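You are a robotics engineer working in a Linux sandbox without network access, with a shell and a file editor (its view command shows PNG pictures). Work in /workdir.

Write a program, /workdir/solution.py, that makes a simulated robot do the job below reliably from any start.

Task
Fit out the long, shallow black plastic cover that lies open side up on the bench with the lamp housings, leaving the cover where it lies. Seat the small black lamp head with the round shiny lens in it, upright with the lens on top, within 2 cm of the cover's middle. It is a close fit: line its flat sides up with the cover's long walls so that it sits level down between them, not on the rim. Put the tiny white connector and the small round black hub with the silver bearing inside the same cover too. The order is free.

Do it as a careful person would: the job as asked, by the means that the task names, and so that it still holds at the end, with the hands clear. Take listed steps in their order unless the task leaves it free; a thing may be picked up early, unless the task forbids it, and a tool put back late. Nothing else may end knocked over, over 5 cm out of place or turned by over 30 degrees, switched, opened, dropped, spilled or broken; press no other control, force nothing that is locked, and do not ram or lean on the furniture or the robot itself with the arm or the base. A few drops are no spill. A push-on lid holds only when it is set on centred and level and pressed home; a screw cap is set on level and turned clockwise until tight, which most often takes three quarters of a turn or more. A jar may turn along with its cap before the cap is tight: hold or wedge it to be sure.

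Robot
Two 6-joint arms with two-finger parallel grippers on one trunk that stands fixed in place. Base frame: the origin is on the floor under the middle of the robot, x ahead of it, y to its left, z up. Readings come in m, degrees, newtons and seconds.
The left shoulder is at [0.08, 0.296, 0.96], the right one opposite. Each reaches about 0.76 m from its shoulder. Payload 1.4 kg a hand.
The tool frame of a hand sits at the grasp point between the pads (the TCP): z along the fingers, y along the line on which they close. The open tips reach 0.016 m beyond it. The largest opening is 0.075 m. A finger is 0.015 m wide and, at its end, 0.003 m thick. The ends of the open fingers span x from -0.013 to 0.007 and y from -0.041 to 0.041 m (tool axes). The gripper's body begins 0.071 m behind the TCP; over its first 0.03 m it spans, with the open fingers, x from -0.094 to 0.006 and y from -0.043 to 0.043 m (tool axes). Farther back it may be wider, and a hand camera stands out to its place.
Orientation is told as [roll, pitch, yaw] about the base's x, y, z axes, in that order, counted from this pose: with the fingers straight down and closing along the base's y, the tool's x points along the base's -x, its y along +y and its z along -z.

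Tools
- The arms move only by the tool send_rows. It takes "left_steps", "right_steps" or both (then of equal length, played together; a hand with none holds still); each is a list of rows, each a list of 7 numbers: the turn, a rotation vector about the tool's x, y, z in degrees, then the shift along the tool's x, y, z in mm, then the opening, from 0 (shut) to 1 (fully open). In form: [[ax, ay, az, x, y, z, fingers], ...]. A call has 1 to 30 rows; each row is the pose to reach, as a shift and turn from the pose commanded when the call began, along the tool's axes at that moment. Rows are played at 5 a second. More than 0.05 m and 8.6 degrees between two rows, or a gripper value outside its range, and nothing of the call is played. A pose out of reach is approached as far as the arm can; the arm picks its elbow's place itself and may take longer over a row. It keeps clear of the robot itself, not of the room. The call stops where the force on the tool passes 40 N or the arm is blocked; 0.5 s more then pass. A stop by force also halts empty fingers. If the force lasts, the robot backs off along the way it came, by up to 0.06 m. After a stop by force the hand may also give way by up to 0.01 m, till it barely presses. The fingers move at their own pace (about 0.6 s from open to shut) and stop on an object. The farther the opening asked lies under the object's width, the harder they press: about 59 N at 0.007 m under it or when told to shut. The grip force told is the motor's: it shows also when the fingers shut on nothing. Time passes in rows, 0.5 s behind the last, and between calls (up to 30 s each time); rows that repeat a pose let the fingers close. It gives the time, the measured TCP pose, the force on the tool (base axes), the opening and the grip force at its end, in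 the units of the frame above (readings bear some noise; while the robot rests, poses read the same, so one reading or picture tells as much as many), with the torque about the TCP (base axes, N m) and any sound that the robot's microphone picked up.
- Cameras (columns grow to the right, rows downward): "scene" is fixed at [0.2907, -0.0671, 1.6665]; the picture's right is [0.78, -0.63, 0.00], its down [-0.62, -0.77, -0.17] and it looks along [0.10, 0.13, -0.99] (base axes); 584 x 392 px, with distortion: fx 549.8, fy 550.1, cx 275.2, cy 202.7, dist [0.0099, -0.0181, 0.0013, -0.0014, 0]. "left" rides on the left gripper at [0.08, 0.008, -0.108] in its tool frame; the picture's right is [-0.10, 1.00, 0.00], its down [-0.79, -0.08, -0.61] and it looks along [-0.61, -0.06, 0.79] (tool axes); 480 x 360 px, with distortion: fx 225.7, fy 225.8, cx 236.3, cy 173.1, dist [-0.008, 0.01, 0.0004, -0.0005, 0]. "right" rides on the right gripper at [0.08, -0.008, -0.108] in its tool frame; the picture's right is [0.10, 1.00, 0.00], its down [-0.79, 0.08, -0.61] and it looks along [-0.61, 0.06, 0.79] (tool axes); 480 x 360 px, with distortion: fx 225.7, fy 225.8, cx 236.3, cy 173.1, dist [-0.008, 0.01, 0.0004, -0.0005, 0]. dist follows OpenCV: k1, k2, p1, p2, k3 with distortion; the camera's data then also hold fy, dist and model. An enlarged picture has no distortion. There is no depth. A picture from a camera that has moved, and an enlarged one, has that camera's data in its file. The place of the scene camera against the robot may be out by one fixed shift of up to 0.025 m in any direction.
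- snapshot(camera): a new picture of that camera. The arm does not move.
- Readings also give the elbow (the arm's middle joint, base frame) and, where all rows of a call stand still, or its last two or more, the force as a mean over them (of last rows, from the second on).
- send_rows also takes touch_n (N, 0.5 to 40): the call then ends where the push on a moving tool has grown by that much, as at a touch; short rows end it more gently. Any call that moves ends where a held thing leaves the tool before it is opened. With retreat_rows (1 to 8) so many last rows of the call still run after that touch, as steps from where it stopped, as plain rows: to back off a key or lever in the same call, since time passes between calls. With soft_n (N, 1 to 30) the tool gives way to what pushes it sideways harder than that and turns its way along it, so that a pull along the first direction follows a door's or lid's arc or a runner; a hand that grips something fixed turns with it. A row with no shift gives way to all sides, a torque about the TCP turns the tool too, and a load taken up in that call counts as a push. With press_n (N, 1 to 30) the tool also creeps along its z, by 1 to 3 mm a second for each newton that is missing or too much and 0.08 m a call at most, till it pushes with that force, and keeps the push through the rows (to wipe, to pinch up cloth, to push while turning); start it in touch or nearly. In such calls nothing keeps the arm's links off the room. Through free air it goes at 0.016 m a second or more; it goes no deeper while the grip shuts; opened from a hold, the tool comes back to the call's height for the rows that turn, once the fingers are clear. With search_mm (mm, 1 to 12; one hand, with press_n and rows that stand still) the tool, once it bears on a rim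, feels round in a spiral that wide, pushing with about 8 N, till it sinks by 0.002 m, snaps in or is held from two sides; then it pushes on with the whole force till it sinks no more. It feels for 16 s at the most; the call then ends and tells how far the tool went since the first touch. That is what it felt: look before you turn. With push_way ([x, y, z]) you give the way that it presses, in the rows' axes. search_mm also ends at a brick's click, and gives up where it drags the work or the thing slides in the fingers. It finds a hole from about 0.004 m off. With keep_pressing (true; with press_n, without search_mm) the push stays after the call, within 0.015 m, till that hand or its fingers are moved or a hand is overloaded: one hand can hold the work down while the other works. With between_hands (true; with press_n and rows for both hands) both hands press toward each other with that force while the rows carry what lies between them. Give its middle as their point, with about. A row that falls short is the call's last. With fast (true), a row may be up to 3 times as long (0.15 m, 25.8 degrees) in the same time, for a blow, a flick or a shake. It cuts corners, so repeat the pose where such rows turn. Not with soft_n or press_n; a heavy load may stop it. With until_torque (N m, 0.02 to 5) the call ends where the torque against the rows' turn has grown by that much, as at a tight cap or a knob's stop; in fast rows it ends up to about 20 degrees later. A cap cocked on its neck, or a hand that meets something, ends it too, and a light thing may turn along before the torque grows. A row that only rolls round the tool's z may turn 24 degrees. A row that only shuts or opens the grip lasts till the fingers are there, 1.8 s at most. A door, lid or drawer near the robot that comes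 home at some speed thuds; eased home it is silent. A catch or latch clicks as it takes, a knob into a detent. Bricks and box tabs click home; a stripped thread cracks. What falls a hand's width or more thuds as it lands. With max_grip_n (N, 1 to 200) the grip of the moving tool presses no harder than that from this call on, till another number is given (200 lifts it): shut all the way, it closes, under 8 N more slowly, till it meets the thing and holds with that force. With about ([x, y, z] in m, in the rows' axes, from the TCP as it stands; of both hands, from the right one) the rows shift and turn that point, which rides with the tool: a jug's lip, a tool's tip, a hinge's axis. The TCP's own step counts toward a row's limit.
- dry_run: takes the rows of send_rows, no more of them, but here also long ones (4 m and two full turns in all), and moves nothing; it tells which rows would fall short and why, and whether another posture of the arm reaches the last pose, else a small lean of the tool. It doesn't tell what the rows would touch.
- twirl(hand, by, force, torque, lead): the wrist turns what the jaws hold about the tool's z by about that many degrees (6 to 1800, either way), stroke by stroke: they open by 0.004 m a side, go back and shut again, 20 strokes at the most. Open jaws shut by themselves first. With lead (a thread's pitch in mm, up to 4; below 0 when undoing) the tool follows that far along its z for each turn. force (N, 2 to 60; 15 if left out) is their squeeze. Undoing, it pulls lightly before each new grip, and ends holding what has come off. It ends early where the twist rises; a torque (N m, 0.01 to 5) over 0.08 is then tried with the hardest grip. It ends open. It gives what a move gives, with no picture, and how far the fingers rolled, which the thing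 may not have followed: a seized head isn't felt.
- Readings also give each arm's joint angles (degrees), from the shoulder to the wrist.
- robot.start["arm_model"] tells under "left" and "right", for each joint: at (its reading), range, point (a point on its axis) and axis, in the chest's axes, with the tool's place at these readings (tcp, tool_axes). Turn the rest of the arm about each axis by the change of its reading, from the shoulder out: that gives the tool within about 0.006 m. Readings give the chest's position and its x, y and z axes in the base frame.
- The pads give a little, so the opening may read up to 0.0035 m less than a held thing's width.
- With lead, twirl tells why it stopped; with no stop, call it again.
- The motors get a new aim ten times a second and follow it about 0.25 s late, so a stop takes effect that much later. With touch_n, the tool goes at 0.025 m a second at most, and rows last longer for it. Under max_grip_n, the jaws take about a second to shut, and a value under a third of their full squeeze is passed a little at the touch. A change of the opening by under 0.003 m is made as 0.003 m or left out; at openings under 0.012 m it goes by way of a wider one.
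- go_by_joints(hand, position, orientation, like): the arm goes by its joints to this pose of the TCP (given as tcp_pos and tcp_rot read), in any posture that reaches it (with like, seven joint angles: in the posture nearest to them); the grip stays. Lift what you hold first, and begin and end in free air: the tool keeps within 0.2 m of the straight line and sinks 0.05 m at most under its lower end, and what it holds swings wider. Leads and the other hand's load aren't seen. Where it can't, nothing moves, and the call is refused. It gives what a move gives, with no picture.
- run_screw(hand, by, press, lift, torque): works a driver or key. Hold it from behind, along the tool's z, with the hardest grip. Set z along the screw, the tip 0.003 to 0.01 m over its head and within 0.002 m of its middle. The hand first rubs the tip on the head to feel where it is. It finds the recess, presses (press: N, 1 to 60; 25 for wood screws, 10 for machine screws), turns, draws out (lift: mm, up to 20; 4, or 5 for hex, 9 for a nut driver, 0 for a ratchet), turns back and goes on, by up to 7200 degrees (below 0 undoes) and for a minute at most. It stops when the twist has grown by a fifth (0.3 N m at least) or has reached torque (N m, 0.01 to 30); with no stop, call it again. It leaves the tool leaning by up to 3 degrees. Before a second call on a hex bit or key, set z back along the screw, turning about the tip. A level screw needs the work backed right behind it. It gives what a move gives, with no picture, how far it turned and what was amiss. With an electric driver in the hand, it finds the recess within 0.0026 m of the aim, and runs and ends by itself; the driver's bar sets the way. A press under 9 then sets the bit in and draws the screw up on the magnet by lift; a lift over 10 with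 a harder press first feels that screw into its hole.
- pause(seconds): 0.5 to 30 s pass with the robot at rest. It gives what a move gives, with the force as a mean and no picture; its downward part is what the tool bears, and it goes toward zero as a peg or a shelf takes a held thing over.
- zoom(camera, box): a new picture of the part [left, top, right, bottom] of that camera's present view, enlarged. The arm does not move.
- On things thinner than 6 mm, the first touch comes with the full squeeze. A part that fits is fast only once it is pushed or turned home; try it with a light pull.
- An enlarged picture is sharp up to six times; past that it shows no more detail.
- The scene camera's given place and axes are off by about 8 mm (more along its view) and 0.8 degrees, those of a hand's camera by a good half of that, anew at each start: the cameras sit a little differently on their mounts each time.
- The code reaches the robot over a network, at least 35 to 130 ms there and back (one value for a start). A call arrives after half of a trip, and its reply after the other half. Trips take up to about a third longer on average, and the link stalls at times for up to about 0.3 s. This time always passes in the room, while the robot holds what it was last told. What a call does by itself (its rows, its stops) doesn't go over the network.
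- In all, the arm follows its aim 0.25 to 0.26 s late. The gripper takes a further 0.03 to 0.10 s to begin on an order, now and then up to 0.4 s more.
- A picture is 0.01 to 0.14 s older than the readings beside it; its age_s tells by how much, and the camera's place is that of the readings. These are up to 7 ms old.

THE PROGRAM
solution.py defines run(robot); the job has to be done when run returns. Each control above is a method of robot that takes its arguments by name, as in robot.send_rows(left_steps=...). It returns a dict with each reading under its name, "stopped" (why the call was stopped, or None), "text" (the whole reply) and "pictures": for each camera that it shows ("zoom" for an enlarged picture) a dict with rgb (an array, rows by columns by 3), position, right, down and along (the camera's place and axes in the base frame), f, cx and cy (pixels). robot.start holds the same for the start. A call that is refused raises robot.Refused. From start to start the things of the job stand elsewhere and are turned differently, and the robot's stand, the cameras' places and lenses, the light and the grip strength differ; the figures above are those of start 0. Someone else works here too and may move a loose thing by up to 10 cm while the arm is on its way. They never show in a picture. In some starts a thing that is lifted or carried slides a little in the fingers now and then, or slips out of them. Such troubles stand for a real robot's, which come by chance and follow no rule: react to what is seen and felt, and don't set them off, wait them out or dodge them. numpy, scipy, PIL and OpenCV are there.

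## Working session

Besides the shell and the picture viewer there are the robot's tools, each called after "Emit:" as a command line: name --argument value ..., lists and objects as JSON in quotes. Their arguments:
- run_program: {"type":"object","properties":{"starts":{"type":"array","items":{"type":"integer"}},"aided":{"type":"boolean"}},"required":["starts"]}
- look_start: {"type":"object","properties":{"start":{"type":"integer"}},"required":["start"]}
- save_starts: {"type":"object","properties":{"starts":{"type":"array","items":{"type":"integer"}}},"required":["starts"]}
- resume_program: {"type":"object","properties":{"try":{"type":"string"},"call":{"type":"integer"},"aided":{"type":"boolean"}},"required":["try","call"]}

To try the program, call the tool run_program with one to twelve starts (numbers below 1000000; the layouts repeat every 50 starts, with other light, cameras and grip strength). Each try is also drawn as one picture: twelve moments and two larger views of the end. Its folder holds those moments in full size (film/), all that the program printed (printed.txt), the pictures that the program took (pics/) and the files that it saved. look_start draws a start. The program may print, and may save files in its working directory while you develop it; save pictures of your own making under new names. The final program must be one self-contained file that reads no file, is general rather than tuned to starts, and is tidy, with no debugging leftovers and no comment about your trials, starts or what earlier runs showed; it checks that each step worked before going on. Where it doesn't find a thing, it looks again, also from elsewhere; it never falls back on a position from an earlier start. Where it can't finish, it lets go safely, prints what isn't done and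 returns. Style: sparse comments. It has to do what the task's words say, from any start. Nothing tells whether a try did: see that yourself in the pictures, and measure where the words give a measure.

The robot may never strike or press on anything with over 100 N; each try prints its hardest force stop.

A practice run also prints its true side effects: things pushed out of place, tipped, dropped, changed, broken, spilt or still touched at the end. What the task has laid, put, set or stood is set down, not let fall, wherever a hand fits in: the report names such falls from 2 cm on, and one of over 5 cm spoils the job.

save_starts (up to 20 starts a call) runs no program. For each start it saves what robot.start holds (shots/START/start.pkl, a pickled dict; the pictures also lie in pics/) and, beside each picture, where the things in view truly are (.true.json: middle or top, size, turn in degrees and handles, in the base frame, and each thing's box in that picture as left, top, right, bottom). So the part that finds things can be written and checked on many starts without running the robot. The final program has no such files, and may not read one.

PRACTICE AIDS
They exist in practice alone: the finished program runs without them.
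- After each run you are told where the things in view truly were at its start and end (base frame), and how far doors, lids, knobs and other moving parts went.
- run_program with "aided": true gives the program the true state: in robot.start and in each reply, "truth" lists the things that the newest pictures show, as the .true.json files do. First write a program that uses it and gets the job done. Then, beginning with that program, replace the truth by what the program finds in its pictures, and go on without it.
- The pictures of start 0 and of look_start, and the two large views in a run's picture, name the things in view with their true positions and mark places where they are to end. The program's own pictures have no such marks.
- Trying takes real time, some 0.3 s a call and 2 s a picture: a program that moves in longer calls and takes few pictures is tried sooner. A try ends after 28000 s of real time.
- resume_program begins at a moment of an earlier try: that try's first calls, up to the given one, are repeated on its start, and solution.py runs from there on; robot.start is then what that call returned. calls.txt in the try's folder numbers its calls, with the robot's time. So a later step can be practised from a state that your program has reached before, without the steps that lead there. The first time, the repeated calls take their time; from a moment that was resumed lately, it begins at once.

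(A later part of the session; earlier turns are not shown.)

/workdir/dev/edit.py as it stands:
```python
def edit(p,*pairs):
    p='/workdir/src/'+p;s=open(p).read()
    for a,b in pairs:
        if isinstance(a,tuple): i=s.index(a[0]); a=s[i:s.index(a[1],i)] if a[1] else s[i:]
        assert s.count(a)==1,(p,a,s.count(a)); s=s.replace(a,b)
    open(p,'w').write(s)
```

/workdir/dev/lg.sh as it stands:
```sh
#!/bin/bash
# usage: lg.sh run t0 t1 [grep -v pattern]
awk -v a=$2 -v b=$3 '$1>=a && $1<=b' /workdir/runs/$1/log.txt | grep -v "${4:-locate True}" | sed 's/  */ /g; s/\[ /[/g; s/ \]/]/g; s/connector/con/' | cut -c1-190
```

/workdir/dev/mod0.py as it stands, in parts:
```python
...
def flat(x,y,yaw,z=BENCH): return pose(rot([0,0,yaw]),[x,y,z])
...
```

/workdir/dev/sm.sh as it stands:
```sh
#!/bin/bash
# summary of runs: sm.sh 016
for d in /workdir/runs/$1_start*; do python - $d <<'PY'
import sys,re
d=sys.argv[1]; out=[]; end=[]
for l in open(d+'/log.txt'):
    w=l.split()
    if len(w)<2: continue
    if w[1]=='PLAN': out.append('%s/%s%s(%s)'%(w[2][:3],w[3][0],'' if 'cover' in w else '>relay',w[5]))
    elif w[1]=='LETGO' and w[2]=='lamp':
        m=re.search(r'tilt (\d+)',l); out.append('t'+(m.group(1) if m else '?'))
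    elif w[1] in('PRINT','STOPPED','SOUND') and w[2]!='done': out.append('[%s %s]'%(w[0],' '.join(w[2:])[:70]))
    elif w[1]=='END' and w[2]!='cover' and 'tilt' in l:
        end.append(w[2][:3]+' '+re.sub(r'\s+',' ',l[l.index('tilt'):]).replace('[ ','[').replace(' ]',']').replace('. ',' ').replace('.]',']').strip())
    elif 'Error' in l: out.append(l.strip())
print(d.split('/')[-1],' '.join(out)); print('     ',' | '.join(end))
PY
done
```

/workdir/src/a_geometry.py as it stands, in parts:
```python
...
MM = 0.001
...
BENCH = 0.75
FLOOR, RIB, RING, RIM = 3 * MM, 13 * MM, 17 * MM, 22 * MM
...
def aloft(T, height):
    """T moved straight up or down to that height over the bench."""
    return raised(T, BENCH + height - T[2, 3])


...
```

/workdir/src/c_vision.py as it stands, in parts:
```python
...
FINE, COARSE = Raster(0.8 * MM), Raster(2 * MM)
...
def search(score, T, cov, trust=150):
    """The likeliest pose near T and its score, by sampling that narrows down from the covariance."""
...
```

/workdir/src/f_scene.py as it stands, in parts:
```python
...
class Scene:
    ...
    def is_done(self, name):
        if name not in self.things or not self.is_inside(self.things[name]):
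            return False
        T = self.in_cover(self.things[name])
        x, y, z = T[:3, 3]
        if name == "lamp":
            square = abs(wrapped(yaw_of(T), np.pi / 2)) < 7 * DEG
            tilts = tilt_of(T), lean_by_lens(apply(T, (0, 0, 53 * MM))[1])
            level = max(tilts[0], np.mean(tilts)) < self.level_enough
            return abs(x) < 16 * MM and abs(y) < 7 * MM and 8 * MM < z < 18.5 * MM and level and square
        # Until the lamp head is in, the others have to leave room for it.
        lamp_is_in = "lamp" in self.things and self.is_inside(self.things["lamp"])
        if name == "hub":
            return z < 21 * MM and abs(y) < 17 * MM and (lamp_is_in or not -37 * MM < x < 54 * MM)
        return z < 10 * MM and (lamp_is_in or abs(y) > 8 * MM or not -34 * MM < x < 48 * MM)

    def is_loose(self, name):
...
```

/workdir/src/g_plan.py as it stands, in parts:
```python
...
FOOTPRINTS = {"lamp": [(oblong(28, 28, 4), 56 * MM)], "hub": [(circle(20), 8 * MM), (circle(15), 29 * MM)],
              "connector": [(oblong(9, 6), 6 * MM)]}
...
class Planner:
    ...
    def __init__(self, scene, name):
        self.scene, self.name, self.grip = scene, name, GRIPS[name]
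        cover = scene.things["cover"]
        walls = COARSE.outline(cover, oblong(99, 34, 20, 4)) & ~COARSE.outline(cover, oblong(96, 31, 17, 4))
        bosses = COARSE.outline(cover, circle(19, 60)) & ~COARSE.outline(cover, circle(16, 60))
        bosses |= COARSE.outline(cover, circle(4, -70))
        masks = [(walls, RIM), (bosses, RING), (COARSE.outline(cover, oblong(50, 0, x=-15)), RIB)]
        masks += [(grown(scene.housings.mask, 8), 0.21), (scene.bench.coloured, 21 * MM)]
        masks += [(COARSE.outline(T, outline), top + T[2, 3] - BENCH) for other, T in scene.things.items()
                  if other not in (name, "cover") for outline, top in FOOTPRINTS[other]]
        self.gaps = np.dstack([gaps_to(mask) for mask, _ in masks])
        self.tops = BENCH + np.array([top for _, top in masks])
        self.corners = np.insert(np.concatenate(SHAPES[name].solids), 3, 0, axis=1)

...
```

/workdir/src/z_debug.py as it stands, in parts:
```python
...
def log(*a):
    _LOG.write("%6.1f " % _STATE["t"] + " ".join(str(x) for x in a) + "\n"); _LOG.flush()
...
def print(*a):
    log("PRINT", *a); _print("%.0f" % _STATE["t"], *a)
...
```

```bash
cd /workdir && dev/sm.sh 038 | cut -c1-210; for r in 038_start0 038_start450 038_start500; do grep -h "option\|PLAN\|LETGO\|survey\|     connector" runs/$r/log.txt | sed 's/  */ /g' | cut -c1-200; echo; done
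```

```text
038_start0 con/r(5.8) hub/l(21.6) lam/l(2.5) [220.8 stopped in row 4 (left hand): the held thing left the tool; the comman] [220.8 the lamp is not in the hand] lam/l(2.6) t4 [290.5 not done: connector]
      con tilt 34 z [4 19] rel [-52.7 9.5 11] | hub tilt 0 z [17 39] rel [55.9 -0.2 28] | lam tilt 4 z [11 71] rel [-4.4 5.5 41]
038_start450 con/r(6.0) hub/l(6.1) lam/l(2.4) t4
      con tilt 0 z [4 10] rel [-48.6 13.9 7] | hub tilt 18 z [2 39] rel [-44.1 -13.6 20] | lam tilt 4 z [11 71] rel [4.8 5.1 41]
038_start500 con/r(5.5) hub/l(7.5) lam/l(2.2) [213.4 stopped in row 4 (left hand): the held thing left the tool; the comman] [213.4 the lamp is not in the hand] lam/l(2.6) [248.3 stopped in row 4 (left hand): t
      con tilt 0 z [4 10] rel [-49.3 14.6 7] | hub tilt 17 z [2 38] rel [-49 -14.4 20] | lam tilt 6 z [10 71] rel [-1.6 5.6 41]
 24.0 survey {'connector': False, 'hub': False, 'lamp': False} rise 0.005189083328218547
 24.0 connector [332.8 31.5 0. ] r[ 0. 0. 117.9] [229.2 197.7 0. ] r[ 0. 0. -15.4] | true [316. 40.] yaw 118.0 tilt 0 z [0. 6.]
 57.3 option connector cover right 5.8 [-49.5 11.5 15.9]
 57.3 option connector None left 0.9 [492.8 -61.3 752.1]
 57.3 option connector cover right 5.4 [-49.5 11.5 15.9]
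 57.3 PLAN connector right cost 5.8 [333.5 30.2 16.5] r[ 0. -5. 117.9] cover [-49.5 11.5 15.9] height 0.038 via [ 0.5 -0.1]
 122.5 LETGO connector [-50.7 12.8 12.3] r[ 0.7 -41.5 -97.5] | true [645. -37.] yaw 43.0 tilt 34 z [ 4. 19.] rel [-52.7 9.5 11. ]
 132.5 survey {'connector': False, 'hub': False, 'lamp': False} rise 0.005189083328218547
 132.5 connector [663.8 -44.1 12.9] r[-29.1 -54.1 55.6] [-52.6 8.9 12.9] r[-29.1 -54.1 -77.8] | true [645. -37.] yaw 43.0 tilt 34 z [ 4. 19.] rel [-52.7 9.5 11. ]
 132.5 option connector cover None
 132.5 option connector None None
 132.5 option hub cover left 21.6 [60. -0. 17.]
 132.5 option hub None left 0.7 [490. -60. 750.]
 132.5 option hub cover left 21.5 [60. -0. 17.]
 132.5 option lamp cover left 2.0 [ 6. -0. 13.]
 132.5 option connector cover None
 132.5 option connector None None
 132.5 option hub cover left 26.6 [60. 0. 17.]
 132.5 option hub None left 0.6 [460. -30. 750.]
 132.5 option hub cover left 25.9 [60. -0. 17.]
 132.5 PLAN hub left cost 21.6 [498.4 146. 31. ] r[ -0. -35. 11.] cover [60. -0. 17.] height 0.038 via [0.5 0.1]
 184.0 LETGO hub [58. -0.1 17.6] r[ 0.5 -0.2 -155.3] | true [578. 49.] yaw 117.0 tilt 0 z [17. 39.] rel [55.9 -0.2 28. ]
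 193.6 survey {'connector': False, 'hub': True, 'lamp': False} rise 0.005189083328218547
 193.6 connector [663.9 -44.2 13.2] r[-30.2 -51.4 57.1] [-52.5 8.8 13.2] r[-30.2 -51.4 -76.2] | true [645. -37.] yaw 43.0 tilt 34 z [ 4. 19.] rel [-52.7 9.5 11. ]
 193.6 option connector cover None
 193.6 option connector None None
 193.6 option lamp cover left 2.5 [-0. -0. 13.]
 193.6 option connector cover None
 193.6 option connector None None
 193.6 PLAN lamp left cost 2.5 [408. 55.9 40.9] r[ 0. -50. -8.3] cover [-0. -0. 13.] height 0.038 via [ 0.6 -0. ]
 229.4 survey {'connector': False, 'hub': True, 'lamp': False} rise 0.005189083328218547
 229.4 connector [664.2 -44.2 12.2] r[-28.8 -48.2 53.5] [-52.8 8.5 12.2] r[-28.8 -48.2 -79.8] | true [645. -37.] yaw 43.0 tilt 34 z [ 4. 19.] rel [-52.7 9.5 11. ]
 229.4 option connector cover None
 229.4 option connector None None
 229.4 option lamp cover left 2.6 [ 0. 0. 13.]
 229.4 option connector cover None
 229.4 option connector None None
 229.4 PLAN lamp left cost 2.6 [415.7 67.8 41.6] r[ 0. -45. -97.4] cover [ 0. 0. 13.] height 0.038 via [ 0.6 -0. ]
 280.5 LETGO lamp [-2.8 4. 14.7] r[ 5.6 1. -1. ] | true [615. 1.] yaw -47.0 tilt 4 z [11. 71.] rel [-4.4 5.5 41. ]
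 290.5 survey {'connector': False, 'hub': True, 'lamp': False} rise 0.005189083328218547
 290.5 connector [664.4 -44.3 12.5] r[-27.3 -47.3 52.9] [-52.8 8. 12.5] r[-27.3 -47.3 -80.6] | true [645. -37.] yaw 43.0 tilt 34 z [ 4. 19.] rel [-52.7 9.5 11. ]
 290.5 option connector cover None
 290.5 option connector None None
 290.5 NO PLAN

 24.7 survey {'connector': False, 'hub': False, 'lamp': False} rise 0.029471312613544076
 24.7 connector [316.5 48.7 0. ] r[ 0. 0. 118.4] [231.6 200. 0. ] r[ 0. 0. -14.4] | true [316. 40.] yaw 118.0 tilt 0 z [0. 6.]
 58.9 option connector cover right 6.0 [-49.3 10.9 16.3]
 58.9 option connector None left 0.9 [493.8 -30.5 752.6]
 58.9 option connector cover right 5.6 [-49.3 10.9 16.3]
 58.9 PLAN connector right cost 6.0 [317.3 47.3 16.5] r[ 0. -5. 118.4] cover [-49.3 10.9 16.3] height 0.038 via [ 0.5 -0. ]
 122.4 LETGO connector [-49.9 10.8 14.8] r[ -0.3 -46.4 -92.9] | true [639. -38.] yaw 66.0 tilt 0 z [ 4. 10.] rel [-49.3 14.6 7. ]
 132.1 survey {'connector': True, 'hub': False, 'lamp': False} rise 0.029471312613544076
 132.1 connector [645.9 -30.6 3. ] r[ -9.2 -41.8 66.3] [-50.3 12.1 3. ] r[ -9.2 -41.8 -66.4] | true [639. -38.] yaw 66.0 tilt 0 z [ 4. 10.] rel [-49.3 14.6 7. ]
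 132.1 option hub cover left 6.1 [-44. -9. 13.]
 132.1 option hub None left 0.7 [460. -30. 750.]
 132.1 option hub cover right 4.4 [-44. -9. 13.]
 132.1 PLAN hub left cost 6.1 [484.7 162.8 29.4] r[ 0. -50. 12.5] cover [-44. -9. 13.] height 0.038 via [0.6 0.2]
 178.5 LETGO hub [-43.4 -7.8 13.4] r[ -0.1 0.7 -172.5] | true [655. -16.] yaw 101.0 tilt 17 z [ 2. 40.] rel [-44.2 -12.2 21. ]
 188.1 survey {'connector': True, 'hub': True, 'lamp': False} rise 0.029471312613544076
 188.1 connector [645.5 -31.1 2.7] r[-11.5 -42.4 74.1] [-50.4 12.7 2.7] r[-11.5 -42.4 -58.7] | true [639. -38.] yaw 66.0 tilt 0 z [ 4. 10.] rel [-49.3 14.6 7. ]
 188.1 option lamp cover left 2.4 [ 6.1 -0. 13. ]
 188.1 PLAN lamp left cost 2.4 [394.5 72.3 41.6] r[ 0. -45. -8.7] cover [ 6.1 -0. 13. ] height 0.038 via [0.5 0. ]
 232.8 LETGO lamp [ 3.7 4. 14.5] r[ -5.2 -1. 179.3] | true [609. 7.] yaw -137.0 tilt 4 z [11. 71.] rel [ 4.8 5.1 41. ]
 242.2 survey {'connector': True, 'hub': True, 'lamp': True} rise 0.029471312613544076
 242.2 connector [646. -30.9 2.7] r[-13.9 -41.2 76.5] [-50.7 12.7 2.7] r[-13.9 -41.2 -56.5] | true [639. -38.] yaw 66.0 tilt 0 z [ 4. 10.] rel [-48.6 13.9 7. ]

 26.9 survey {'connector': False, 'hub': False, 'lamp': False} rise 0.01663550233002664
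 26.9 connector [319.1 42.2 0. ] r[ 0. 0. 118.2] [230.1 200.8 0. ] r[ 0. 0. -14.6] | true [316. 40.] yaw 118.0 tilt 0 z [0. 6.]
 59.8 option connector cover right 5.5 [-49.4 11. 16.3]
 59.8 option connector None left 0.9 [493.4 -61.6 752.6]
 59.8 option connector cover right 5.0 [-49.4 11. 16.3]
 59.8 PLAN connector right cost 5.5 [319.8 40.9 16.5] r[ 0. -5. 118.2] cover [-49.4 11. 16.3] height 0.038 via [ 0.5 -0.1]
 123.8 LETGO connector [-51.1 9.9 15.7] r[ 1.4 -46.5 -94.8] | true [642. -35.] yaw 43.0 tilt 32 z [ 4. 18.] rel [-49.2 10.3 11. ]
 133.4 survey {'connector': True, 'hub': False, 'lamp': False} rise 0.01663550233002664
 133.4 connector [648.8 -32.6 4.4] r[ 9.2 6.8 47.3] [-48.8 9.5 4.4] r[ 9.2 6.8 -85.5] | true [642. -35.] yaw 43.0 tilt 32 z [ 4. 18.] rel [-49.2 10.3 11. ]
 133.4 option hub cover left 7.5 [-40. -9. 13.]
 133.4 option hub None left 0.5 [490. -30. 750.]
 133.4 option hub cover right 6.2 [-40. -9. 13.]
 133.4 PLAN hub left cost 7.5 [489.1 164. 29.4] r[ 0. -50. -48.] cover [-40. -9. 13.] height 0.038 via [0.6 0.1]
 180.1 LETGO hub [-41.3 -8. 14. ] r[ -0.5 0.4 -113. ] | true [656. -16.] yaw 155.0 tilt 18 z [ 2. 39.] rel [-44.8 -12.9 20. ]
 190.7 survey {'connector': True, 'hub': True, 'lamp': False} rise 0.01663550233002664
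 190.7 connector [645.1 -35.8 4. ] r[10.1 7.2 44.1] [-48.6 14.7 4. ] r[ 10.1 7.2 -88.6] | true [639. -38.] yaw 42.0 tilt 0 z [ 4. 10.] rel [-49.3 14.6 7. ]
 190.7 option lamp cover left 2.2 [ 5.7 -0. 13. ]
 190.7 PLAN lamp left cost 2.2 [396.5 67. 41.6] r[ 0. -45. -9.1] cover [ 5.7 -0. 13. ] height 0.038 via [0.5 0. ]
 221.8 survey {'connector': True, 'hub': True, 'lamp': False} rise 0.01663550233002664
 221.8 connector [644.9 -35.9 4. ] r[10.5 7.5 43.3] [-48.6 14.8 4. ] r[ 10.5 7.5 -89.3] | true [639. -38.] yaw 42.0 tilt 0 z [ 4. 10.] rel [-49.3 14.6 7. ]
 221.8 option lamp cover left 2.6 [ 5.7 -0. 13. ]
 221.8 PLAN lamp left cost 2.6 [401.4 74.2 41.6] r[ 0. -45. -101.2] cover [ 5.7 -0. 13. ] height 0.038 via [0.5 0. ]
 258.5 survey {'connector': True, 'hub': True, 'lamp': False} rise 0.01663550233002664
 258.5 connector [644.9 -35.9 4. ] r[10.7 7.6 43.4] [-48.6 14.8 4. ] r[ 10.7 7.6 -89.2] | true [639. -38.] yaw 42.0 tilt 0 z [ 4. 10.] rel [-49.3 14.6 7. ]
 258.5 option lamp cover left 4.0 [ 4.4 0. 13. ]
 258.5 PLAN lamp left cost 4.0 [390.5 65.3 41.6] r[ 0. -45. -12.4] cover [ 4.4 0. 13. ] height 0.038 via [0.5 0. ]
 319.9 LETGO lamp [ 0.7 3.2 14.8] r[ -2.5 2.9 -90.3] | true [612. 3.] yaw -137.0 tilt 7 z [ 9. 72.] rel [-0.2 5.7 41. ]
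 329.8 survey {'connector': True, 'hub': True, 'lamp': False} rise 0.01663550233002664
 329.8 connector [645.1 -36.3 4. ] r[11.4 7.5 43. ] [-48.7 14.2 4. ] r[ 11.4 7.5 -89.6] | true [639. -38.] yaw 42.0 tilt 0 z [ 4. 10.] rel [-48.6 13.9 7. ]
 329.8 option lamp cover left 2.2 [ 2.2 -0. 13. ]
 329.8 PLAN lamp left cost 2.2 [612.1 9.3 56.1] r[ 11.3 -49.1 -56.5] cover [ 2.2 -0. 13. ] height 0.038 via [0.6 0. ]
 372.7 LETGO lamp [-1. 2.9 13.6] r[ -0.1 4.4 -90.3] | true [612. 2.] yaw -137.0 tilt 6 z [10. 71.] rel [-1.6 5.6 41. ]
 382.2 survey {'connector': True, 'hub': True, 'lamp': True} rise 0.01663550233002664
 382.2 connector [644.7 -36.7 4. ] r[12. 7.6 43.6] [-48.5 13.8 4. ] r[ 12. 7.6 -89.6] | true [638. -39.] yaw 43.0 tilt 0 z [ 4. 10.] rel [-49.3 14.6 7. ]
```

```bash
cd /workdir && dev/lg.sh 038_start0 208 222 "locate\|option\|mosaic\|fit #-1" | tail -12; echo; dev/lg.sh 038_start500 205 214 "locate\|option\|mosaic\|fit #-1" | tail -8; echo;  dev/lg.sh 038_start500 240 249 "locate\|option\|mosaic\|fit #-1" | tail -8; python - <<'E'
import glob,re
rows=[]
for f in sorted(glob.glob('/workdir/runs/0[23]*_start*/log.txt')):
    if int(f.split('/')[-2][:3])<25: continue
    cur=None
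    for l in open(f):
        m=re.search(r'PLAN (\w+) (\w+) cost.*?r\[\s*(\S+)\s+(\S+)',l)
        if m: cur=[m.group(1),-float(m.group(4)),0,f.split('/')[-2]]; rows.append(cur)
        if 'not in the hand' in l and cur: cur[2]=1
import collections
for name in ('lamp','hub','connector'):
    c=collections.Counter(); d=collections.Counter()
    for r in rows:
        if r[0]==name: k=int(r[1]+2)//10*10; c[k]+=1; d[k]+=r[2]
    print(name,[(k,d[k],c[k]) for k in sorted(c)])
print([r for r in rows if r[2]])
E
```

```text
 210.9 move #158 l [408.1 56.1 85.9] r[0. -50. -8.7] miss [-1.3 -0.1 -2.1] [0.1 0.5 0.3] open 75.0 F [-2.9, 2.4, 2.1]
 210.9 fit #56 lamp 0.78 [414.9 54.7 -0.4] r[-0. 0. 81.5] moved [0.3 -0.2 -0.4] | true [399. 64.] yaw -99.0 tilt 0 z [0. 56.]
 213.2 move #161 l [408.3 55.7 40.9] r[0. -50. -8.5] miss [-0.4 -2.1 0.2] [0.1 -0. -0.1] open 75.0 F [-0.6, -0.3, 2.4]
 213.2 fit #57 lamp 0.74 [414. 55. -0.9] r[0.3 -0.1 81.5] moved [-0.6 0.1 -0.9] | true [399. 64.] yaw -99.0 tilt 0 z [0. 56.]
 214.8 trim [-1.5 1.8 -1.]
 214.8 fit #58 lamp 0.74 [413.7 55. -1.] r[0.3 -0.1 81.9] moved [-1. 0.1 -1.] | true [399. 64.] yaw -99.0 tilt 0 z [0. 56.]
 217.8 jaws 0 0.0557 34.5
 217.8 fit #59 lamp 0.71 [414.3 55.8 -1.] r[0.6 -0.7 81.4] moved [0.1 -0.1 -0.3] | true [399. 64.] yaw -99.0 tilt 0 z [0. 56.]
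 217.8 fit #60 lamp 0.73 [413.9 55.5 -1.] r[0.6 -0.7 81.4] moved [-0.3 -0.4 -0.3] | true [399. 64.] yaw -99.0 tilt 0 z [0. 56.]
 217.8 grip [24.9 -0. 31.1] in cover [191.5 121.8 -0.7] r[0.6 -0.7 -51.9]
 220.8 STOPPED stopped in row 4 (left hand): the held thing left the tool; the commanded pose is now the measured one
 220.8 PRINT the lamp is not in the hand

 208.1 move #171 l [394.8 66.6 41.6] r[0. -45. -8.2] miss [-0.5 -0.6 1.] [0. 0. -0.4] open 75.0 F [0.8, -1.3, 2.1]
 208.1 fit #55 lamp 0.72 [400.8 65.8 -0.2] r[0.1 -0. 80.5] moved [-1.9 -0.2 -0.2] | true [399. 64.] yaw -99.0 tilt 0 z [0. 56.]
 211.0 jaws 0 0.0556 34.7
 211.0 fit #56 lamp 0.71 [400.8 66.3 -0.1] r[-0.1 0.1 81.7] moved [0.3 0.1 -0.] | true [399. 64.] yaw -99.0 tilt 0 z [0. 56.]
 211.0 fit #57 lamp 0.71 [401. 66.3 -0.2] r[-0.1 0.1 81.7] moved [0.5 0.1 -0.1] | true [399. 64.] yaw -99.0 tilt 0 z [0. 56.]
 211.0 grip [26.7 -0. 33.] in cover [192.1 125.2 -0.1] r[-0.1 0.1 -51.]
 213.4 STOPPED stopped in row 4 (left hand): the held thing left the tool; the commanded pose is now the measured one
 213.4 PRINT the lamp is not in the hand

 242.9 move #206 l [401.4 73.7 41.6] r[0. -45. -101.6] miss [1.1 -0.9 -0.2] [-0.2 0. 0.3] open 74.8 F [-3.2, 1.1, 0.8]
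 242.9 fit #63 lamp 0.76 [400.3 68.1 -0.7] r[-0. -0.4 78.7] moved [0.1 0. -0.7] | true [396. 65.] yaw -100.0 tilt 0 z [0. 56.]
 245.6 jaws 0 0.0558 34.0
 245.6 fit #64 lamp 0.68 [401.4 68.5 -0.3] r[0.1 -0.4 78.5] moved [-0.2 0.6 0.3] | true [397. 65.] yaw -100.0 tilt 0 z [0. 56.]
 245.6 fit #65 lamp 0.69 [401.5 69. -0.2] r[0.1 -0.4 78.5] moved [-0.1 1.1 0.4] | true [397. 65.] yaw -100.0 tilt 0 z [0. 56.]
 245.6 grip [25.4 -0. 33.5] in cover [192.6 123.4 -0.6] r[0.1 -0.4 -54.1]
 248.3 STOPPED stopped in row 4 (left hand): the held thing left the tool; the commanded pose is now the measured one
 248.3 PRINT the lamp is not in the hand
lamp [(10, 0, 1), (20, 1, 57), (30, 1, 48), (40, 2, 42), (50, 3, 11)]
hub [(10, 0, 3), (20, 0, 27), (30, 0, 49), (40, 0, 53), (50, 0, 23)]
connector [(0, 2, 76), (10, 0, 28), (20, 0, 9), (30, 0, 12), (40, 0, 1)]
[['connector', 5.0, 1, '030_start102'], ['lamp', 35.0, 1, '030_start104'], ['lamp', 25.0, 1, '031_start185'], ['connector', 5.0, 1, '033_start316'], ['lamp', 55.0, 1, '035_start382'], ['lamp', 55.0, 1, '035_start382'], ['lamp', 50.0, 1, '038_start0'], ['lamp', 45.0, 1, '038_start500'], ['lamp', 45.0, 1, '038_start500']]
```

```bash
cd /workdir && python - <<'E'
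import sys; sys.path.append('dev'); from edit import edit
edit('f_scene.py',
('''        return z < 10 * MM and (lamp_is_in or abs(y) > 8 * MM or not -34 * MM < x < 48 * MM)
''','''        beside_rib = z < 10 * MM and abs(y) > 8 * MM
        return z < RING - MM and (lamp_is_in or beside_rib or not -34 * MM < x < 48 * MM)
'''))
edit('g_plan.py',
('''        masks += [(COARSE.outline(T, outline), top + T[2, 3] - BENCH) for other, T in scene.things.items()
                  if other not in (name, "cover") for outline, top in FOOTPRINTS[other]]
''','''        others = {other: T for other, T in scene.things.items() if other not in (name, "cover")}
        if name != "connector" and scene.is_done("connector"):
            # Where it leans on the rib, a touch lays it flat.
            others["connector"] = aloft(others["connector"], FLOOR)
        masks += [(COARSE.outline(T, outline), top + T[2, 3] - BENCH) for other, T in others.items()
                  for outline, top in FOOTPRINTS[other]]
'''))
E
./build.sh; sed -n '/    def outline/,/^$/p' src/c_vision.py
```

```text
1753 solution.py
    def outline(self, T, outline):
        mask = np.zeros(self.size[::-1], np.uint8)
        corners = self.index(apply(T, at_height(outline, 0) * MM))
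        return cv2.fillConvexPoly(mask, corners.round().astype(np.int32), 1) > 0
```

Emit:
run_program --starts '[0,550,600,650,502,531,532,537]' --aided true

```text
start 0: the program ran to its end; ended at 252 s after 224 calls; force stops 0; side effects: none; picture: runs/039_start0/film.png
truly, at the start (base frame, m): lamp head middle [0.399, 0.064, 0.778], turned -99.0 degrees; black yoke cover middle [0.616, 0.008, 0.761], turned 133.0 degrees; dropped connector middle [0.316, 0.04, 0.753], turned 118.0 degrees; red-dot spindle hub middle [0.489, 0.156, 0.761], turned 139.0 degrees; insulating tape middle [0.382, 0.184, 0.759], turned 45.0 degrees; red-dot hub bearing middle [0.489, 0.156, 0.775], slid to 0.0 (shut 0.0, open 0.007); black lamp housing middle [0.713, 0.167, 0.845], turned 31.0 degrees; black lamp housing middle [0.63, 0.564, 0.845], turned 55.0 degrees
truly, at the end (base frame, m): lamp head middle [0.61, 0.005, 0.791], turned -138.0 degrees; black yoke cover middle [0.616, 0.006, 0.761], turned 132.0 degrees; dropped connector middle [0.643, -0.04, 0.757], turned 50.0 degrees; red-dot spindle hub middle [0.657, -0.018, 0.77], turned 161.0 degrees; insulating tape middle [0.382, 0.184, 0.759], turned 45.0 degrees
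truly, parts that move: red-dot hub bearing slides from 0 (shut) to 7 (open) mm: 0 at the start, 0 to 0 on the way, 0 at the end
251 done

start 550: the program ran to its end; ended at 256 s after 240 calls; force stops 0; side effects: none; picture: runs/039_start550/film.png
truly, at the start (base frame, m): lamp head middle [0.399, 0.064, 0.778], turned -99.0 degrees; black yoke cover middle [0.616, 0.008, 0.761], turned 133.0 degrees; dropped connector middle [0.316, 0.04, 0.753], turned 118.0 degrees; red-dot spindle hub middle [0.489, 0.156, 0.761], turned 139.0 degrees; insulating tape middle [0.382, 0.184, 0.759], turned 45.0 degrees; red-dot hub bearing middle [0.489, 0.156, 0.775], slid to 0.0 (shut 0.0, open 0.007); black lamp housing middle [0.713, 0.167, 0.845], turned 31.0 degrees
truly, at the end (base frame, m): lamp head middle [0.608, 0.008, 0.791], turned -138.0 degrees; black yoke cover middle [0.615, 0.007, 0.761], turned 132.0 degrees; red-dot spindle hub middle [0.636, -0.034, 0.772], turned 132.0 degrees
truly, parts that move: red-dot hub bearing slides from 0 (shut) to 7 (open) mm: 0 at the start, 0 to 0 on the way, 0 at the end
256 done

start 600: the program ran to its end; ended at 303 s after 266 calls; force stops 0; side effects: none; picture: runs/039_start600/film.png
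truly, at the start (base frame, m): lamp head middle [0.399, 0.064, 0.778], turned -99.0 degrees; black yoke cover middle [0.616, 0.008, 0.761], turned 133.0 degrees; dropped connector middle [0.316, 0.04, 0.753], turned 118.0 degrees; red-dot spindle hub middle [0.489, 0.156, 0.761], turned 139.0 degrees; insulating tape middle [0.382, 0.184, 0.759], turned 45.0 degrees; red-dot hub bearing middle [0.489, 0.156, 0.775], slid to 0.0 (shut 0.0, open 0.007); black lamp housing middle [0.713, 0.167, 0.845], turned 31.0 degrees
truly, at the end (base frame, m): lamp head middle [0.607, 0.008, 0.791], turned -138.0 degrees; black yoke cover middle [0.615, 0.007, 0.761], turned 132.0 degrees; dropped connector middle [0.638, -0.038, 0.757], turned 36.0 degrees; red-dot spindle hub middle [0.655, -0.017, 0.77], turned 167.0 degrees; black lamp housing middle [0.63, 0.564, 0.845], turned 55.0 degrees; insulating tape middle [0.382, 0.184, 0.759], turned 45.0 degrees
truly, parts that move: red-dot hub bearing slides from 0 (shut) to 7 (open) mm: 0 at the start, 0 to 0 on the way, 0 at the end
88 the connector is not where it was
302 done

start 650: the program ran to its end; ended at 306 s after 268 calls; force stops 0; side effects: none; picture: runs/039_start650/film.png
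truly, at the start (base frame, m): lamp head middle [0.399, 0.064, 0.778], turned -99.0 degrees; black yoke cover middle [0.616, 0.008, 0.761], turned 133.0 degrees; dropped connector middle [0.316, 0.04, 0.753], turned 118.0 degrees; red-dot spindle hub middle [0.489, 0.156, 0.761], turned 139.0 degrees; insulating tape middle [0.382, 0.184, 0.759], turned 45.0 degrees; red-dot hub bearing middle [0.489, 0.156, 0.775], slid to 0.0 (shut 0.0, open 0.007); black lamp housing middle [0.713, 0.167, 0.845], turned 31.0 degrees
truly, at the end (base frame, m): lamp head middle [0.606, 0.009, 0.791], turned -137.0 degrees; black yoke cover middle [0.615, 0.007, 0.761], turned 133.0 degrees; dropped connector middle [0.637, -0.041, 0.757], turned 60.0 degrees; red-dot spindle hub middle [0.654, -0.014, 0.77], turned 94.0 degrees; black lamp housing middle [0.63, 0.564, 0.845], turned 55.0 degrees; insulating tape middle [0.382, 0.184, 0.759], turned 45.0 degrees
truly, parts that move: red-dot hub bearing slides from 0 (shut) to 7 (open) mm: 0 at the start, 0 to 0 on the way, 0 at the end
88 the connector is not where it was
305 done

start 502: the program ran to its end; ended at 274 s after 260 calls; force stops 0; side effects: none; picture: runs/039_start502/film.png
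truly, at the start (base frame, m): lamp head middle [0.484, 0.062, 0.778], turned -147.0 degrees; black yoke cover middle [0.522, -0.102, 0.761], turned 82.0 degrees; dropped connector middle [0.326, 0.04, 0.753], turned 156.0 degrees; red-dot spindle hub middle [0.506, 0.175, 0.761], turned 112.0 degrees; insulating tape middle [0.347, 0.148, 0.759], turned 45.0 degrees; red-dot hub bearing middle [0.506, 0.175, 0.775], slid to 0.0 (shut 0.0, open 0.007); black lamp housing middle [0.678, 0.131, 0.845], turned 31.0 degrees
truly, at the end (base frame, m): lamp head middle [0.516, -0.095, 0.791], turned -97.0 degrees; black yoke cover middle [0.521, -0.102, 0.761], turned 83.0 degrees; dropped connector middle [0.501, -0.149, 0.757], turned 169.0 degrees; red-dot spindle hub middle [0.53, -0.146, 0.77], turned 69.0 degrees; black lamp housing middle [0.595, 0.529, 0.845], turned 55.0 degrees
truly, parts that move: red-dot hub bearing slides from 0 (shut) to 7 (open) mm: 0 at the start, 0 to 0 on the way, 0 at the end
203 the lamp is not where it was
273 done

start 531: the program ran to its end; ended at 289 s after 249 calls; force stops 0; side effects: none; picture: runs/039_start531/film.png
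truly, at the start (base frame, m): lamp head middle [0.468, -0.061, 0.778], turned -144.0 degrees; black yoke cover middle [0.637, -0.009, 0.761], turned 173.0 degrees; dropped connector middle [0.426, -0.02, 0.753], turned 171.0 degrees; red-dot spindle hub middle [0.553, 0.143, 0.761], turned 76.0 degrees; insulating tape middle [0.417, 0.148, 0.759], turned 45.0 degrees; red-dot hub bearing middle [0.553, 0.143, 0.775], slid to 0.0 (shut 0.0, open 0.007)
truly, at the end (base frame, m): lamp head middle [0.634, -0.004, 0.791], turned -98.0 degrees; black yoke cover middle [0.637, -0.009, 0.761], turned 173.0 degrees; dropped connector middle [0.613, -0.026, 0.757], turned 105.0 degrees; red-dot spindle hub middle [0.683, -0.001, 0.77], turned 94.0 degrees; black lamp housing middle [0.665, 0.529, 0.845], turned 55.0 degrees
truly, parts that move: red-dot hub bearing slides from 0 (shut) to 7 (open) mm: 0 at the start, 0 to 0 on the way, 0 at the end
288 not done: hub

start 532: the program ran to its end; ended at 281 s after 261 calls; force stops 0; side effects: none; picture: runs/039_start532/film.png
truly, at the start (base frame, m): lamp head middle [0.518, 0.089, 0.778], turned -53.0 degrees; black yoke cover middle [0.658, -0.05, 0.761], turned 13.0 degrees; dropped connector middle [0.489, -0.072, 0.753], turned 48.0 degrees; red-dot spindle hub middle [0.561, 0.208, 0.761], turned 139.0 degrees; insulating tape middle [0.417, 0.148, 0.759], turned 45.0 degrees; red-dot hub bearing middle [0.561, 0.208, 0.775], slid to 0.0 (shut 0.0, open 0.007)
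truly, at the end (base frame, m): lamp head middle [0.67, -0.054, 0.791], turned -77.0 degrees; black yoke cover middle [0.658, -0.051, 0.761], turned 13.0 degrees; dropped connector middle [0.58, -0.088, 0.757], turned 36.0 degrees; red-dot spindle hub middle [0.615, -0.046, 0.77], turned 144.0 degrees; black lamp housing middle [0.665, 0.529, 0.845], turned 55.0 degrees
truly, parts that move: red-dot hub bearing slides from 0 (shut) to 7 (open) mm: 0 at the start, 0 to 0 on the way, 0 at the end
120 the right arm stopped: stopped in row 2 (right hand): the held thing left the tool; the commanded pose is now the measured one
145 the hub is not where it was
280 done

start 537: the program ran to its end; ended at 254 s after 234 calls; force stops 0; side effects: none; picture: runs/039_start537/film.png
truly, at the start (base frame, m): lamp head middle [0.46, -0.018, 0.778], turned -42.0 degrees; black yoke cover middle [0.597, 0.051, 0.761], turned 155.0 degrees; dropped connector middle [0.264, 0.098, 0.753], turned -84.0 degrees; red-dot spindle hub middle [0.405, 0.282, 0.761], turned 45.0 degrees; insulating tape middle [0.347, 0.219, 0.759], turned 45.0 degrees; red-dot hub bearing middle [0.405, 0.282, 0.775], slid to 0.0 (shut 0.0, open 0.007); black lamp housing middle [0.678, 0.202, 0.845], turned 31.0 degrees
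truly, at the end (base frame, m): lamp head middle [0.593, 0.045, 0.791], turned -25.0 degrees; black yoke cover middle [0.597, 0.05, 0.761], turned 155.0 degrees; red-dot spindle hub middle [0.634, 0.017, 0.77], turned 67.0 degrees; insulating tape middle [0.347, 0.219, 0.759], turned 45.0 degrees
truly, parts that move: red-dot hub bearing slides from 0 (shut) to 7 (open) mm: 0 at the start, 0 to 0 on the way, 0 at the end
253 done
```

```bash
cd /workdir; dev/sm.sh 039 | cut -c1-210
```

```text
039_start0 con/r(5.9) hub/l(5.4) lam/l(2.2) t4
      con tilt 0 z [4 10] rel [-52.3 10.7 7] | hub tilt 17 z [2 39] rel [-45.3 -14.4 20] | lam tilt 4 z [11 71] rel [3.3 5.1 41]
039_start502 con/r(1.5) hub/r(3.8) lam/r(1.2) [203.4 the lamp is not where it was] lam/r(1.0) t5
      con tilt 0 z [4 10] rel [-49.1 14.1 7] | hub tilt 18 z [2 38] rel [-42.6 -14.3 20] | lam tilt 6 z [10 71] rel [6.3 5.8 41]
039_start531 hub/l(7.6) con/l(10.9) lam/l(4.7) t4 [288.1 not done: hub]
      con tilt 0 z [4 10] rel [21.7 19.8 7] | hub tilt 18 z [3 38] rel [-44.7 -13.5 20] | lam tilt 4 z [11 71] rel [3.6 -4.6 41]
039_start532 con/r(7.7) [120.0 stopped in row 2 (right hand): the held thing left the tool; the comma] [120.0 the right arm stopped: stopped in row 2 (right hand): the held thing l] hub/l(3.1) [145.1 the hub is
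      con tilt 0 z [4 10] rel [-84.3 -18.5 7] | hub tilt 17 z [1 39] rel [-40.8 14.5 20] | lam tilt 5 z [10 71] rel [11 -5.6 41]
039_start537 con/r(6.7) hub/l(3.2) lam/l(1.7) t6
      con tilt 0 z [4 10] rel [28.6 14.4 7] | hub tilt 17 z [4 37] rel [-47.5 14.3 20] | lam tilt 6 z [10 71] rel [1.5 6.2 41]
039_start550 con/r(5.3) hub/r(7.9) lam/l(2.6) t4
      con tilt 0 z [4 10] rel [-45.8 8.9 7] | hub tilt 10 z [8 36] rel [-44.5 11.8 22] | lam tilt 4 z [11 71] rel [5.4 4.5 41]
039_start600 con/r(5.8) [87.7 the connector is not where it was] con/r(5.4) hub/l(7.1) lam/l(2.4) t3
      con tilt 0 z [4 10] rel [-48.8 13 7] | hub tilt 17 z [2 39] rel [-44.6 -13.7 20] | lam tilt 4 z [11 70] rel [6.1 5.3 41]
039_start650 con/r(5.4) [87.9 the connector is not where it was] con/r(5.8) hub/l(7.7) lam/l(2.3) t4
      con tilt 0 z [4 10] rel [-50.1 16.6 7] | hub tilt 18 z [1 39] rel [-42 -14.2 20] | lam tilt 4 z [11 71] rel [7.6 5.2 41]
```

```bash
cd /workdir && grep -h "hub" runs/039_start531/log.txt | awk '$1>110' | sed 's/  */ /g' | cut -c1-200; echo; dev/lg.sh 039_start532 106 135 "locate\|option\|mosaic" | tail -32
```

```text
 110.1 fit #14 hub 0.76 [693.4 -17. 37.9] r[-3.9 -3.3 21. ] moved [ 0.1 -0.4 0.2] | true [685. -7.] yaw 97.0 tilt 4 z [35. 61.] rel [-47.4 -7.8 48. ]
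 110.1 fit #15 hub 0.78 [695.3 -17.8 37.5] r[-3.9 -3.3 21. ] moved [ 2. -1.3 -0.2] | true [685. -7.] yaw 97.0 tilt 4 z [35. 61.] rel [-47.4 -7.8 48. ]
 110.1 fit #17 hub 0.76 [693.8 -17.2 37.5] r[-3.7 -3.3 20.9] moved [ 0.4 -0.6 0.1] | true [685. -7.] yaw 97.0 tilt 4 z [35. 61.] rel [-47.4 -7.8 48. ]
 110.1 fit #18 hub 0.77 [695. -17.8 37.2] r[-3.7 -3.3 20.9] moved [ 1.7 -1.2 -0.2] | true [685. -7.] yaw 97.0 tilt 4 z [35. 61.] rel [-47.4 -7.8 48. ]
 112.4 fit #20 hub 0.78 [691.5 -18.4 36.8] r[-3.3 -2.9 20.7] moved [-0.1 -0.5 0.5] | true [683. -8.] yaw 97.0 tilt 4 z [34. 60.] rel [-45.5 -6.6 47. ]
 112.4 fit #21 hub 0.77 [693.6 -19.7 36. ] r[-3.3 -2.9 20.7] moved [ 2. -1.8 -0.3] | true [683. -8.] yaw 97.0 tilt 4 z [34. 60.] rel [-45.5 -6.6 47. ]
 114.6 fit #23 hub 0.80 [688.7 -18.4 18.2] r[-2.5 -3. 21.4] moved [ 0.2 -0.3 0.5] | true [681. -8.] yaw 97.0 tilt 4 z [16. 41.] rel [-43.6 -6.4 29. ]
 114.6 fit #24 hub 0.80 [689.2 -18.7 18.1] r[-2.5 -3. 21.4] moved [ 0.7 -0.6 0.4] | true [681. -8.] yaw 97.0 tilt 4 z [16. 41.] rel [-43.6 -6.4 29. ]
 116.3 fit #26 hub 0.75 [688.6 -17.5 14.9] r[-2.3 -2.8 21.6] moved [0.1 0.1 0.3] | true [682. -7.] yaw 97.0 tilt 4 z [13. 38.] rel [-44.4 -7.5 26. ]
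 116.3 fit #27 hub 0.76 [689.7 -18.3 14.4] r[-2.3 -2.8 21.6] moved [ 1.2 -0.8 -0.2] | true [682. -7.] yaw 97.0 tilt 4 z [13. 38.] rel [-44.4 -7.5 26. ]
 118.0 fit #29 hub 0.75 [691. -19.1 14. ] r[-2. -2.9 21.6] moved [ 0.4 -0.2 0.1] | true [683. -8.] yaw 97.0 tilt 3 z [12. 38.] rel [-45.5 -6.6 25. ]
 118.0 fit #30 hub 0.77 [692.1 -20. 13.5] r[-2. -2.9 21.6] moved [ 1.5 -1.1 -0.4] | true [683. -8.] yaw 97.0 tilt 3 z [12. 38.] rel [-45.5 -6.6 25. ]
 121.5 LETGO hub [-45.8 -7.7 13.9] r[ -2. -2.9 -150.7] | true [683. -1.] yaw 93.0 tilt 18 z [ 3. 38.] rel [-44.7 -13.5 20. ]
 123.5 fit #32 hub 0.86 [688.1 -13.8 11.7] r[ 17.5 -0.1 172. ] moved [-2.9 1.8 1.7] | true [683. -1.] yaw 93.0 tilt 18 z [ 3. 38.] rel [-44.7 -13.5 20. ]
 132.1 fit #-1 hub 0.55 [689.6 -16.7 10.9] r[ 18.5 -0.6 171.9] moved [-1.1 -2.5 0.5] | true [683. -1.] yaw 93.0 tilt 18 z [ 3. 38.] rel [-44.7 -13.5 20. ]
 132.1 find hub [0.56, 0.37, 0.37, 0] [690.2 -16. 9.2] r[ 18.3 -2.1 171.9] | true [683. -1.] yaw 93.0 tilt 18 z [ 3. 38.] rel [-44.7 -13.5 20. ]
 132.1 survey {'connector': False, 'hub': True, 'lamp': False} rise 0.04020715450903578
 132.1 hub [689.6 -16.7 10.9] r[ 18.5 -0.6 171.9] [-43.6 -9. 10.9] r[18.5 -0.6 -0. ] | true [683. -1.] yaw 93.0 tilt 18 z [ 3. 38.] rel [-44.7 -13.5 20. ]
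 218.4 fit #-1 hub 0.56 [687.6 -17. 13. ] r[ 17.1 -4.1 172. ] moved [-1.8 -1. 2.1] | true [683. -1.] yaw 94.0 tilt 18 z [ 3. 38.] rel [-44.7 -13.5 20. ]
 218.4 find hub [0.61, 0.37, 0.34, 0] [689.5 -9.6 10.6] r[ 1.9 -4.1 172.5] | true [683. -1.] yaw 94.0 tilt 18 z [ 3. 38.] rel [-44.7 -13.5 20. ]
 218.4 survey {'connector': True, 'hub': True, 'lamp': False} rise 0.04020715450903578
 218.4 hub [689.5 -9.6 10.6] r[ 1.9 -4.1 172.5] [-42.4 -16.2 10.6] r[ 1.9 -4.1 0.6] | true [683. -1.] yaw 94.0 tilt 18 z [ 3. 38.] rel [-44.7 -13.5 20. ]
 288.1 fit #-1 hub 0.64 [689.4 -8.2 11.1] r[ -0. -4.5 172.5] moved [-0.6 0.9 0.5] | true [683. -1.] yaw 94.0 tilt 18 z [ 3. 38.] rel [-44.7 -13.5 20. ]
 288.1 survey {'connector': True, 'hub': False, 'lamp': True} rise 0.04020715450903578
 288.1 hub [689.4 -8.2 11.1] r[ -0. -4.5 172.5] [-42.3 -17.4 11.1] r[-0. -4.5 0.6] | true [683. -1.] yaw 94.0 tilt 18 z [ 3. 38.] rel [-44.7 -13.5 20. ]
 288.1 option hub cover None
 288.1 option hub None None
 288.1 PRINT not done: hub
 288.1 END hub | true [683. -1.] yaw 94.0 tilt 18 z [ 3. 38.] rel [-44.7 -13.5 20. ]

 107.2 move #68 r [496.7 -141.5 58.6] r[-0.3 -13. 47.6] miss [0.2 -0.7 -0.1] [-0.4 0.1 -0.] open 11.0 F [1.1, -0.2, -0.8]
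 109.4 move #70 r [538. -117.4 58.3] r[-0.4 -19. 42.3] miss [-0.4 -0.5 -0.8] [0.1 0.2 0.1] open 11.0 F [-6.2, -2.2, -1.6]
 111.6 move #72 r [579.2 -93.1 57.7] r[0. -25. 36.8] miss [1.6 -0.6 0.9] [0.3 -0.5 -0.2] open 11.0 F [-7.2, -3.2, -0.4]
 111.6 fit #12 cover 0.69 [656.2 -56.2 -0.1] r[-0.2 -0.1 13.7] moved [0.2 -1.1 -0.1] | true [658. -50.] yaw 13.0 tilt 0 z [0. 22.]
 113.8 trim [-2.3 0.9 -6.1]
 113.8 fit #13 cover 0.72 [656.1 -56.1 -0.1] r[-0.2 -0.1 13.8] moved [0.1 -0.9 -0.1] | true [658. -50.] yaw 13.0 tilt 0 z [0. 22.]
 115.9 move #77 r [579.3 -93.7 36.7] r[0.8 -24.9 36.4] miss [-0.5 0.3 0.9] [0.1 -0.1 0.] open 11.0 F [1.1, 0.5, 2.1]
 115.9 fit #14 cover 0.58 [655.9 -56.3 -0.1] r[-0.2 -0.1 13.9] moved [-0. -1.2 -0.1] | true [658. -50.] yaw 13.0 tilt 0 z [0. 22.]
 115.9 fit #15 cover 0.58 [655.5 -55.8 -0.] r[-0.1 -0. 14.7] moved [-0.4 -0.6 -0.] | true [658. -50.] yaw 13.0 tilt 0 z [0. 22.]
 117.8 move #79 r [579.3 -94.1 31.6] r[0.8 -25. 36.4] miss [-0.7 -1.3 -0.9] [-0.2 0.2 -0.1] open 11.0 F [0.8, 0.3, 1.8]
 117.8 fit #16 cover 0.61 [655.7 -54.4 0.2] r[-0. -0.1 13.9] moved [-0.3 0.7 0.2] | true [658. -50.] yaw 13.0 tilt 0 z [0. 22.]
 117.8 fit #17 cover 0.61 [655.6 -54.3 0.2] r[-0. -0.1 14.] moved [-0.3 0.9 0.2] | true [658. -50.] yaw 13.0 tilt 0 z [0. 22.]
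 117.8 sink short -2.8
 120.0 STOPPED stopped in row 2 (right hand): the held thing left the tool; the commanded pose is now the measured one
 120.0 PRINT the right arm stopped: stopped in row 2 (right hand): the held thing left the tool; the commanded pose is now the measured one
 122.0 move #82 r [566.8 -98.7 102.9] r[0.4 -24.9 36.4] miss [1.8 0.6 2.9] [0.2 -0.5 0.2] open 0.0 F [7.6, 1.5, -0.2]
 122.0 fit #18 con 0.67 [581.2 -90.9 1.1] r[-0.5 -14.5 37.9] moved [-1.4 -0.2 -1.9] | true [580. -87.] yaw 36.0 tilt 0 z [4. 10.] rel [-84.3 -18.5 7.]
 128.7 move #85 r [272.1 -512.1 270.] r[-0. -25. -45.] miss [-0.2 -0. -2.9] [0.4 0.8 -0.] open 0.0 F [-1.6, 2.7, -2.7]
 129.5 fit #-1 cover 0.79 [656. -55.1 0.] r[0. 0. 13.9] moved [0.2 -0.4 0.] | true [658. -50.] yaw 13.0 tilt 0 z [0. 22.]
 129.5 fit #-1 lamp 0.68 [513.1 84.7 0.] r[0. 0. 37.4] moved [0. 0.2 0.] | true [518. 89.] yaw -53.0 tilt 0 z [0. 56.]
 129.5 fit #-1 con 0.71 [580.1 -93.1 1.4] r[-0.8 -15.8 41.6] moved [-1.5 -1.7 0.2] | true [580. -87.] yaw 36.0 tilt 0 z [4. 10.] rel [-84.3 -18.5 7.]
 129.5 fit #-1 hub 0.71 [554.5 204.5 0.] r[0. 0. 0.] moved [0. -0. 0.] | true [561. 208.] yaw 139.0 tilt 0 z [0. 22.]
 129.5 survey {'con': True, 'hub': False, 'lamp': False} rise 0.012055471061576228
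 129.5 cover [656. -55.1 0.] r[0. 0. 13.9] [-0. -0. 0.] r[0. 0. -0.] | true [658. -50.] yaw 13.0 tilt 0 z [0. 22.]
 129.5 lamp [513.1 84.7 0.] r[0. 0. 37.4] [-105. 170.2 0.] r[0. 0. 23.4] | true [518. 89.] yaw -53.0 tilt 0 z [0. 56.]
 129.5 con [580.1 -93.1 1.4] r[-0.8 -15.8 41.6] [-82.8 -18.5 1.4] r[-0.8 -15.8 27.7] | true [580. -87.] yaw 36.0 tilt 0 z [4. 10.] rel [-84.3 -18.5 7.]
 129.5 hub [554.5 204.5 0.] r[0. 0. 0.] [-36. 276.4 0.] r[0. 0. -13.9] | true [561. 208.] yaw 139.0 tilt 0 z [0. 22.]
 129.5 PLAN hub left cost 3.1 [549.8 208.5 30.1] r[0. -45. -40.9] cover [-44. 9. 13.] height 0.038 via [0.6 0.1]
```

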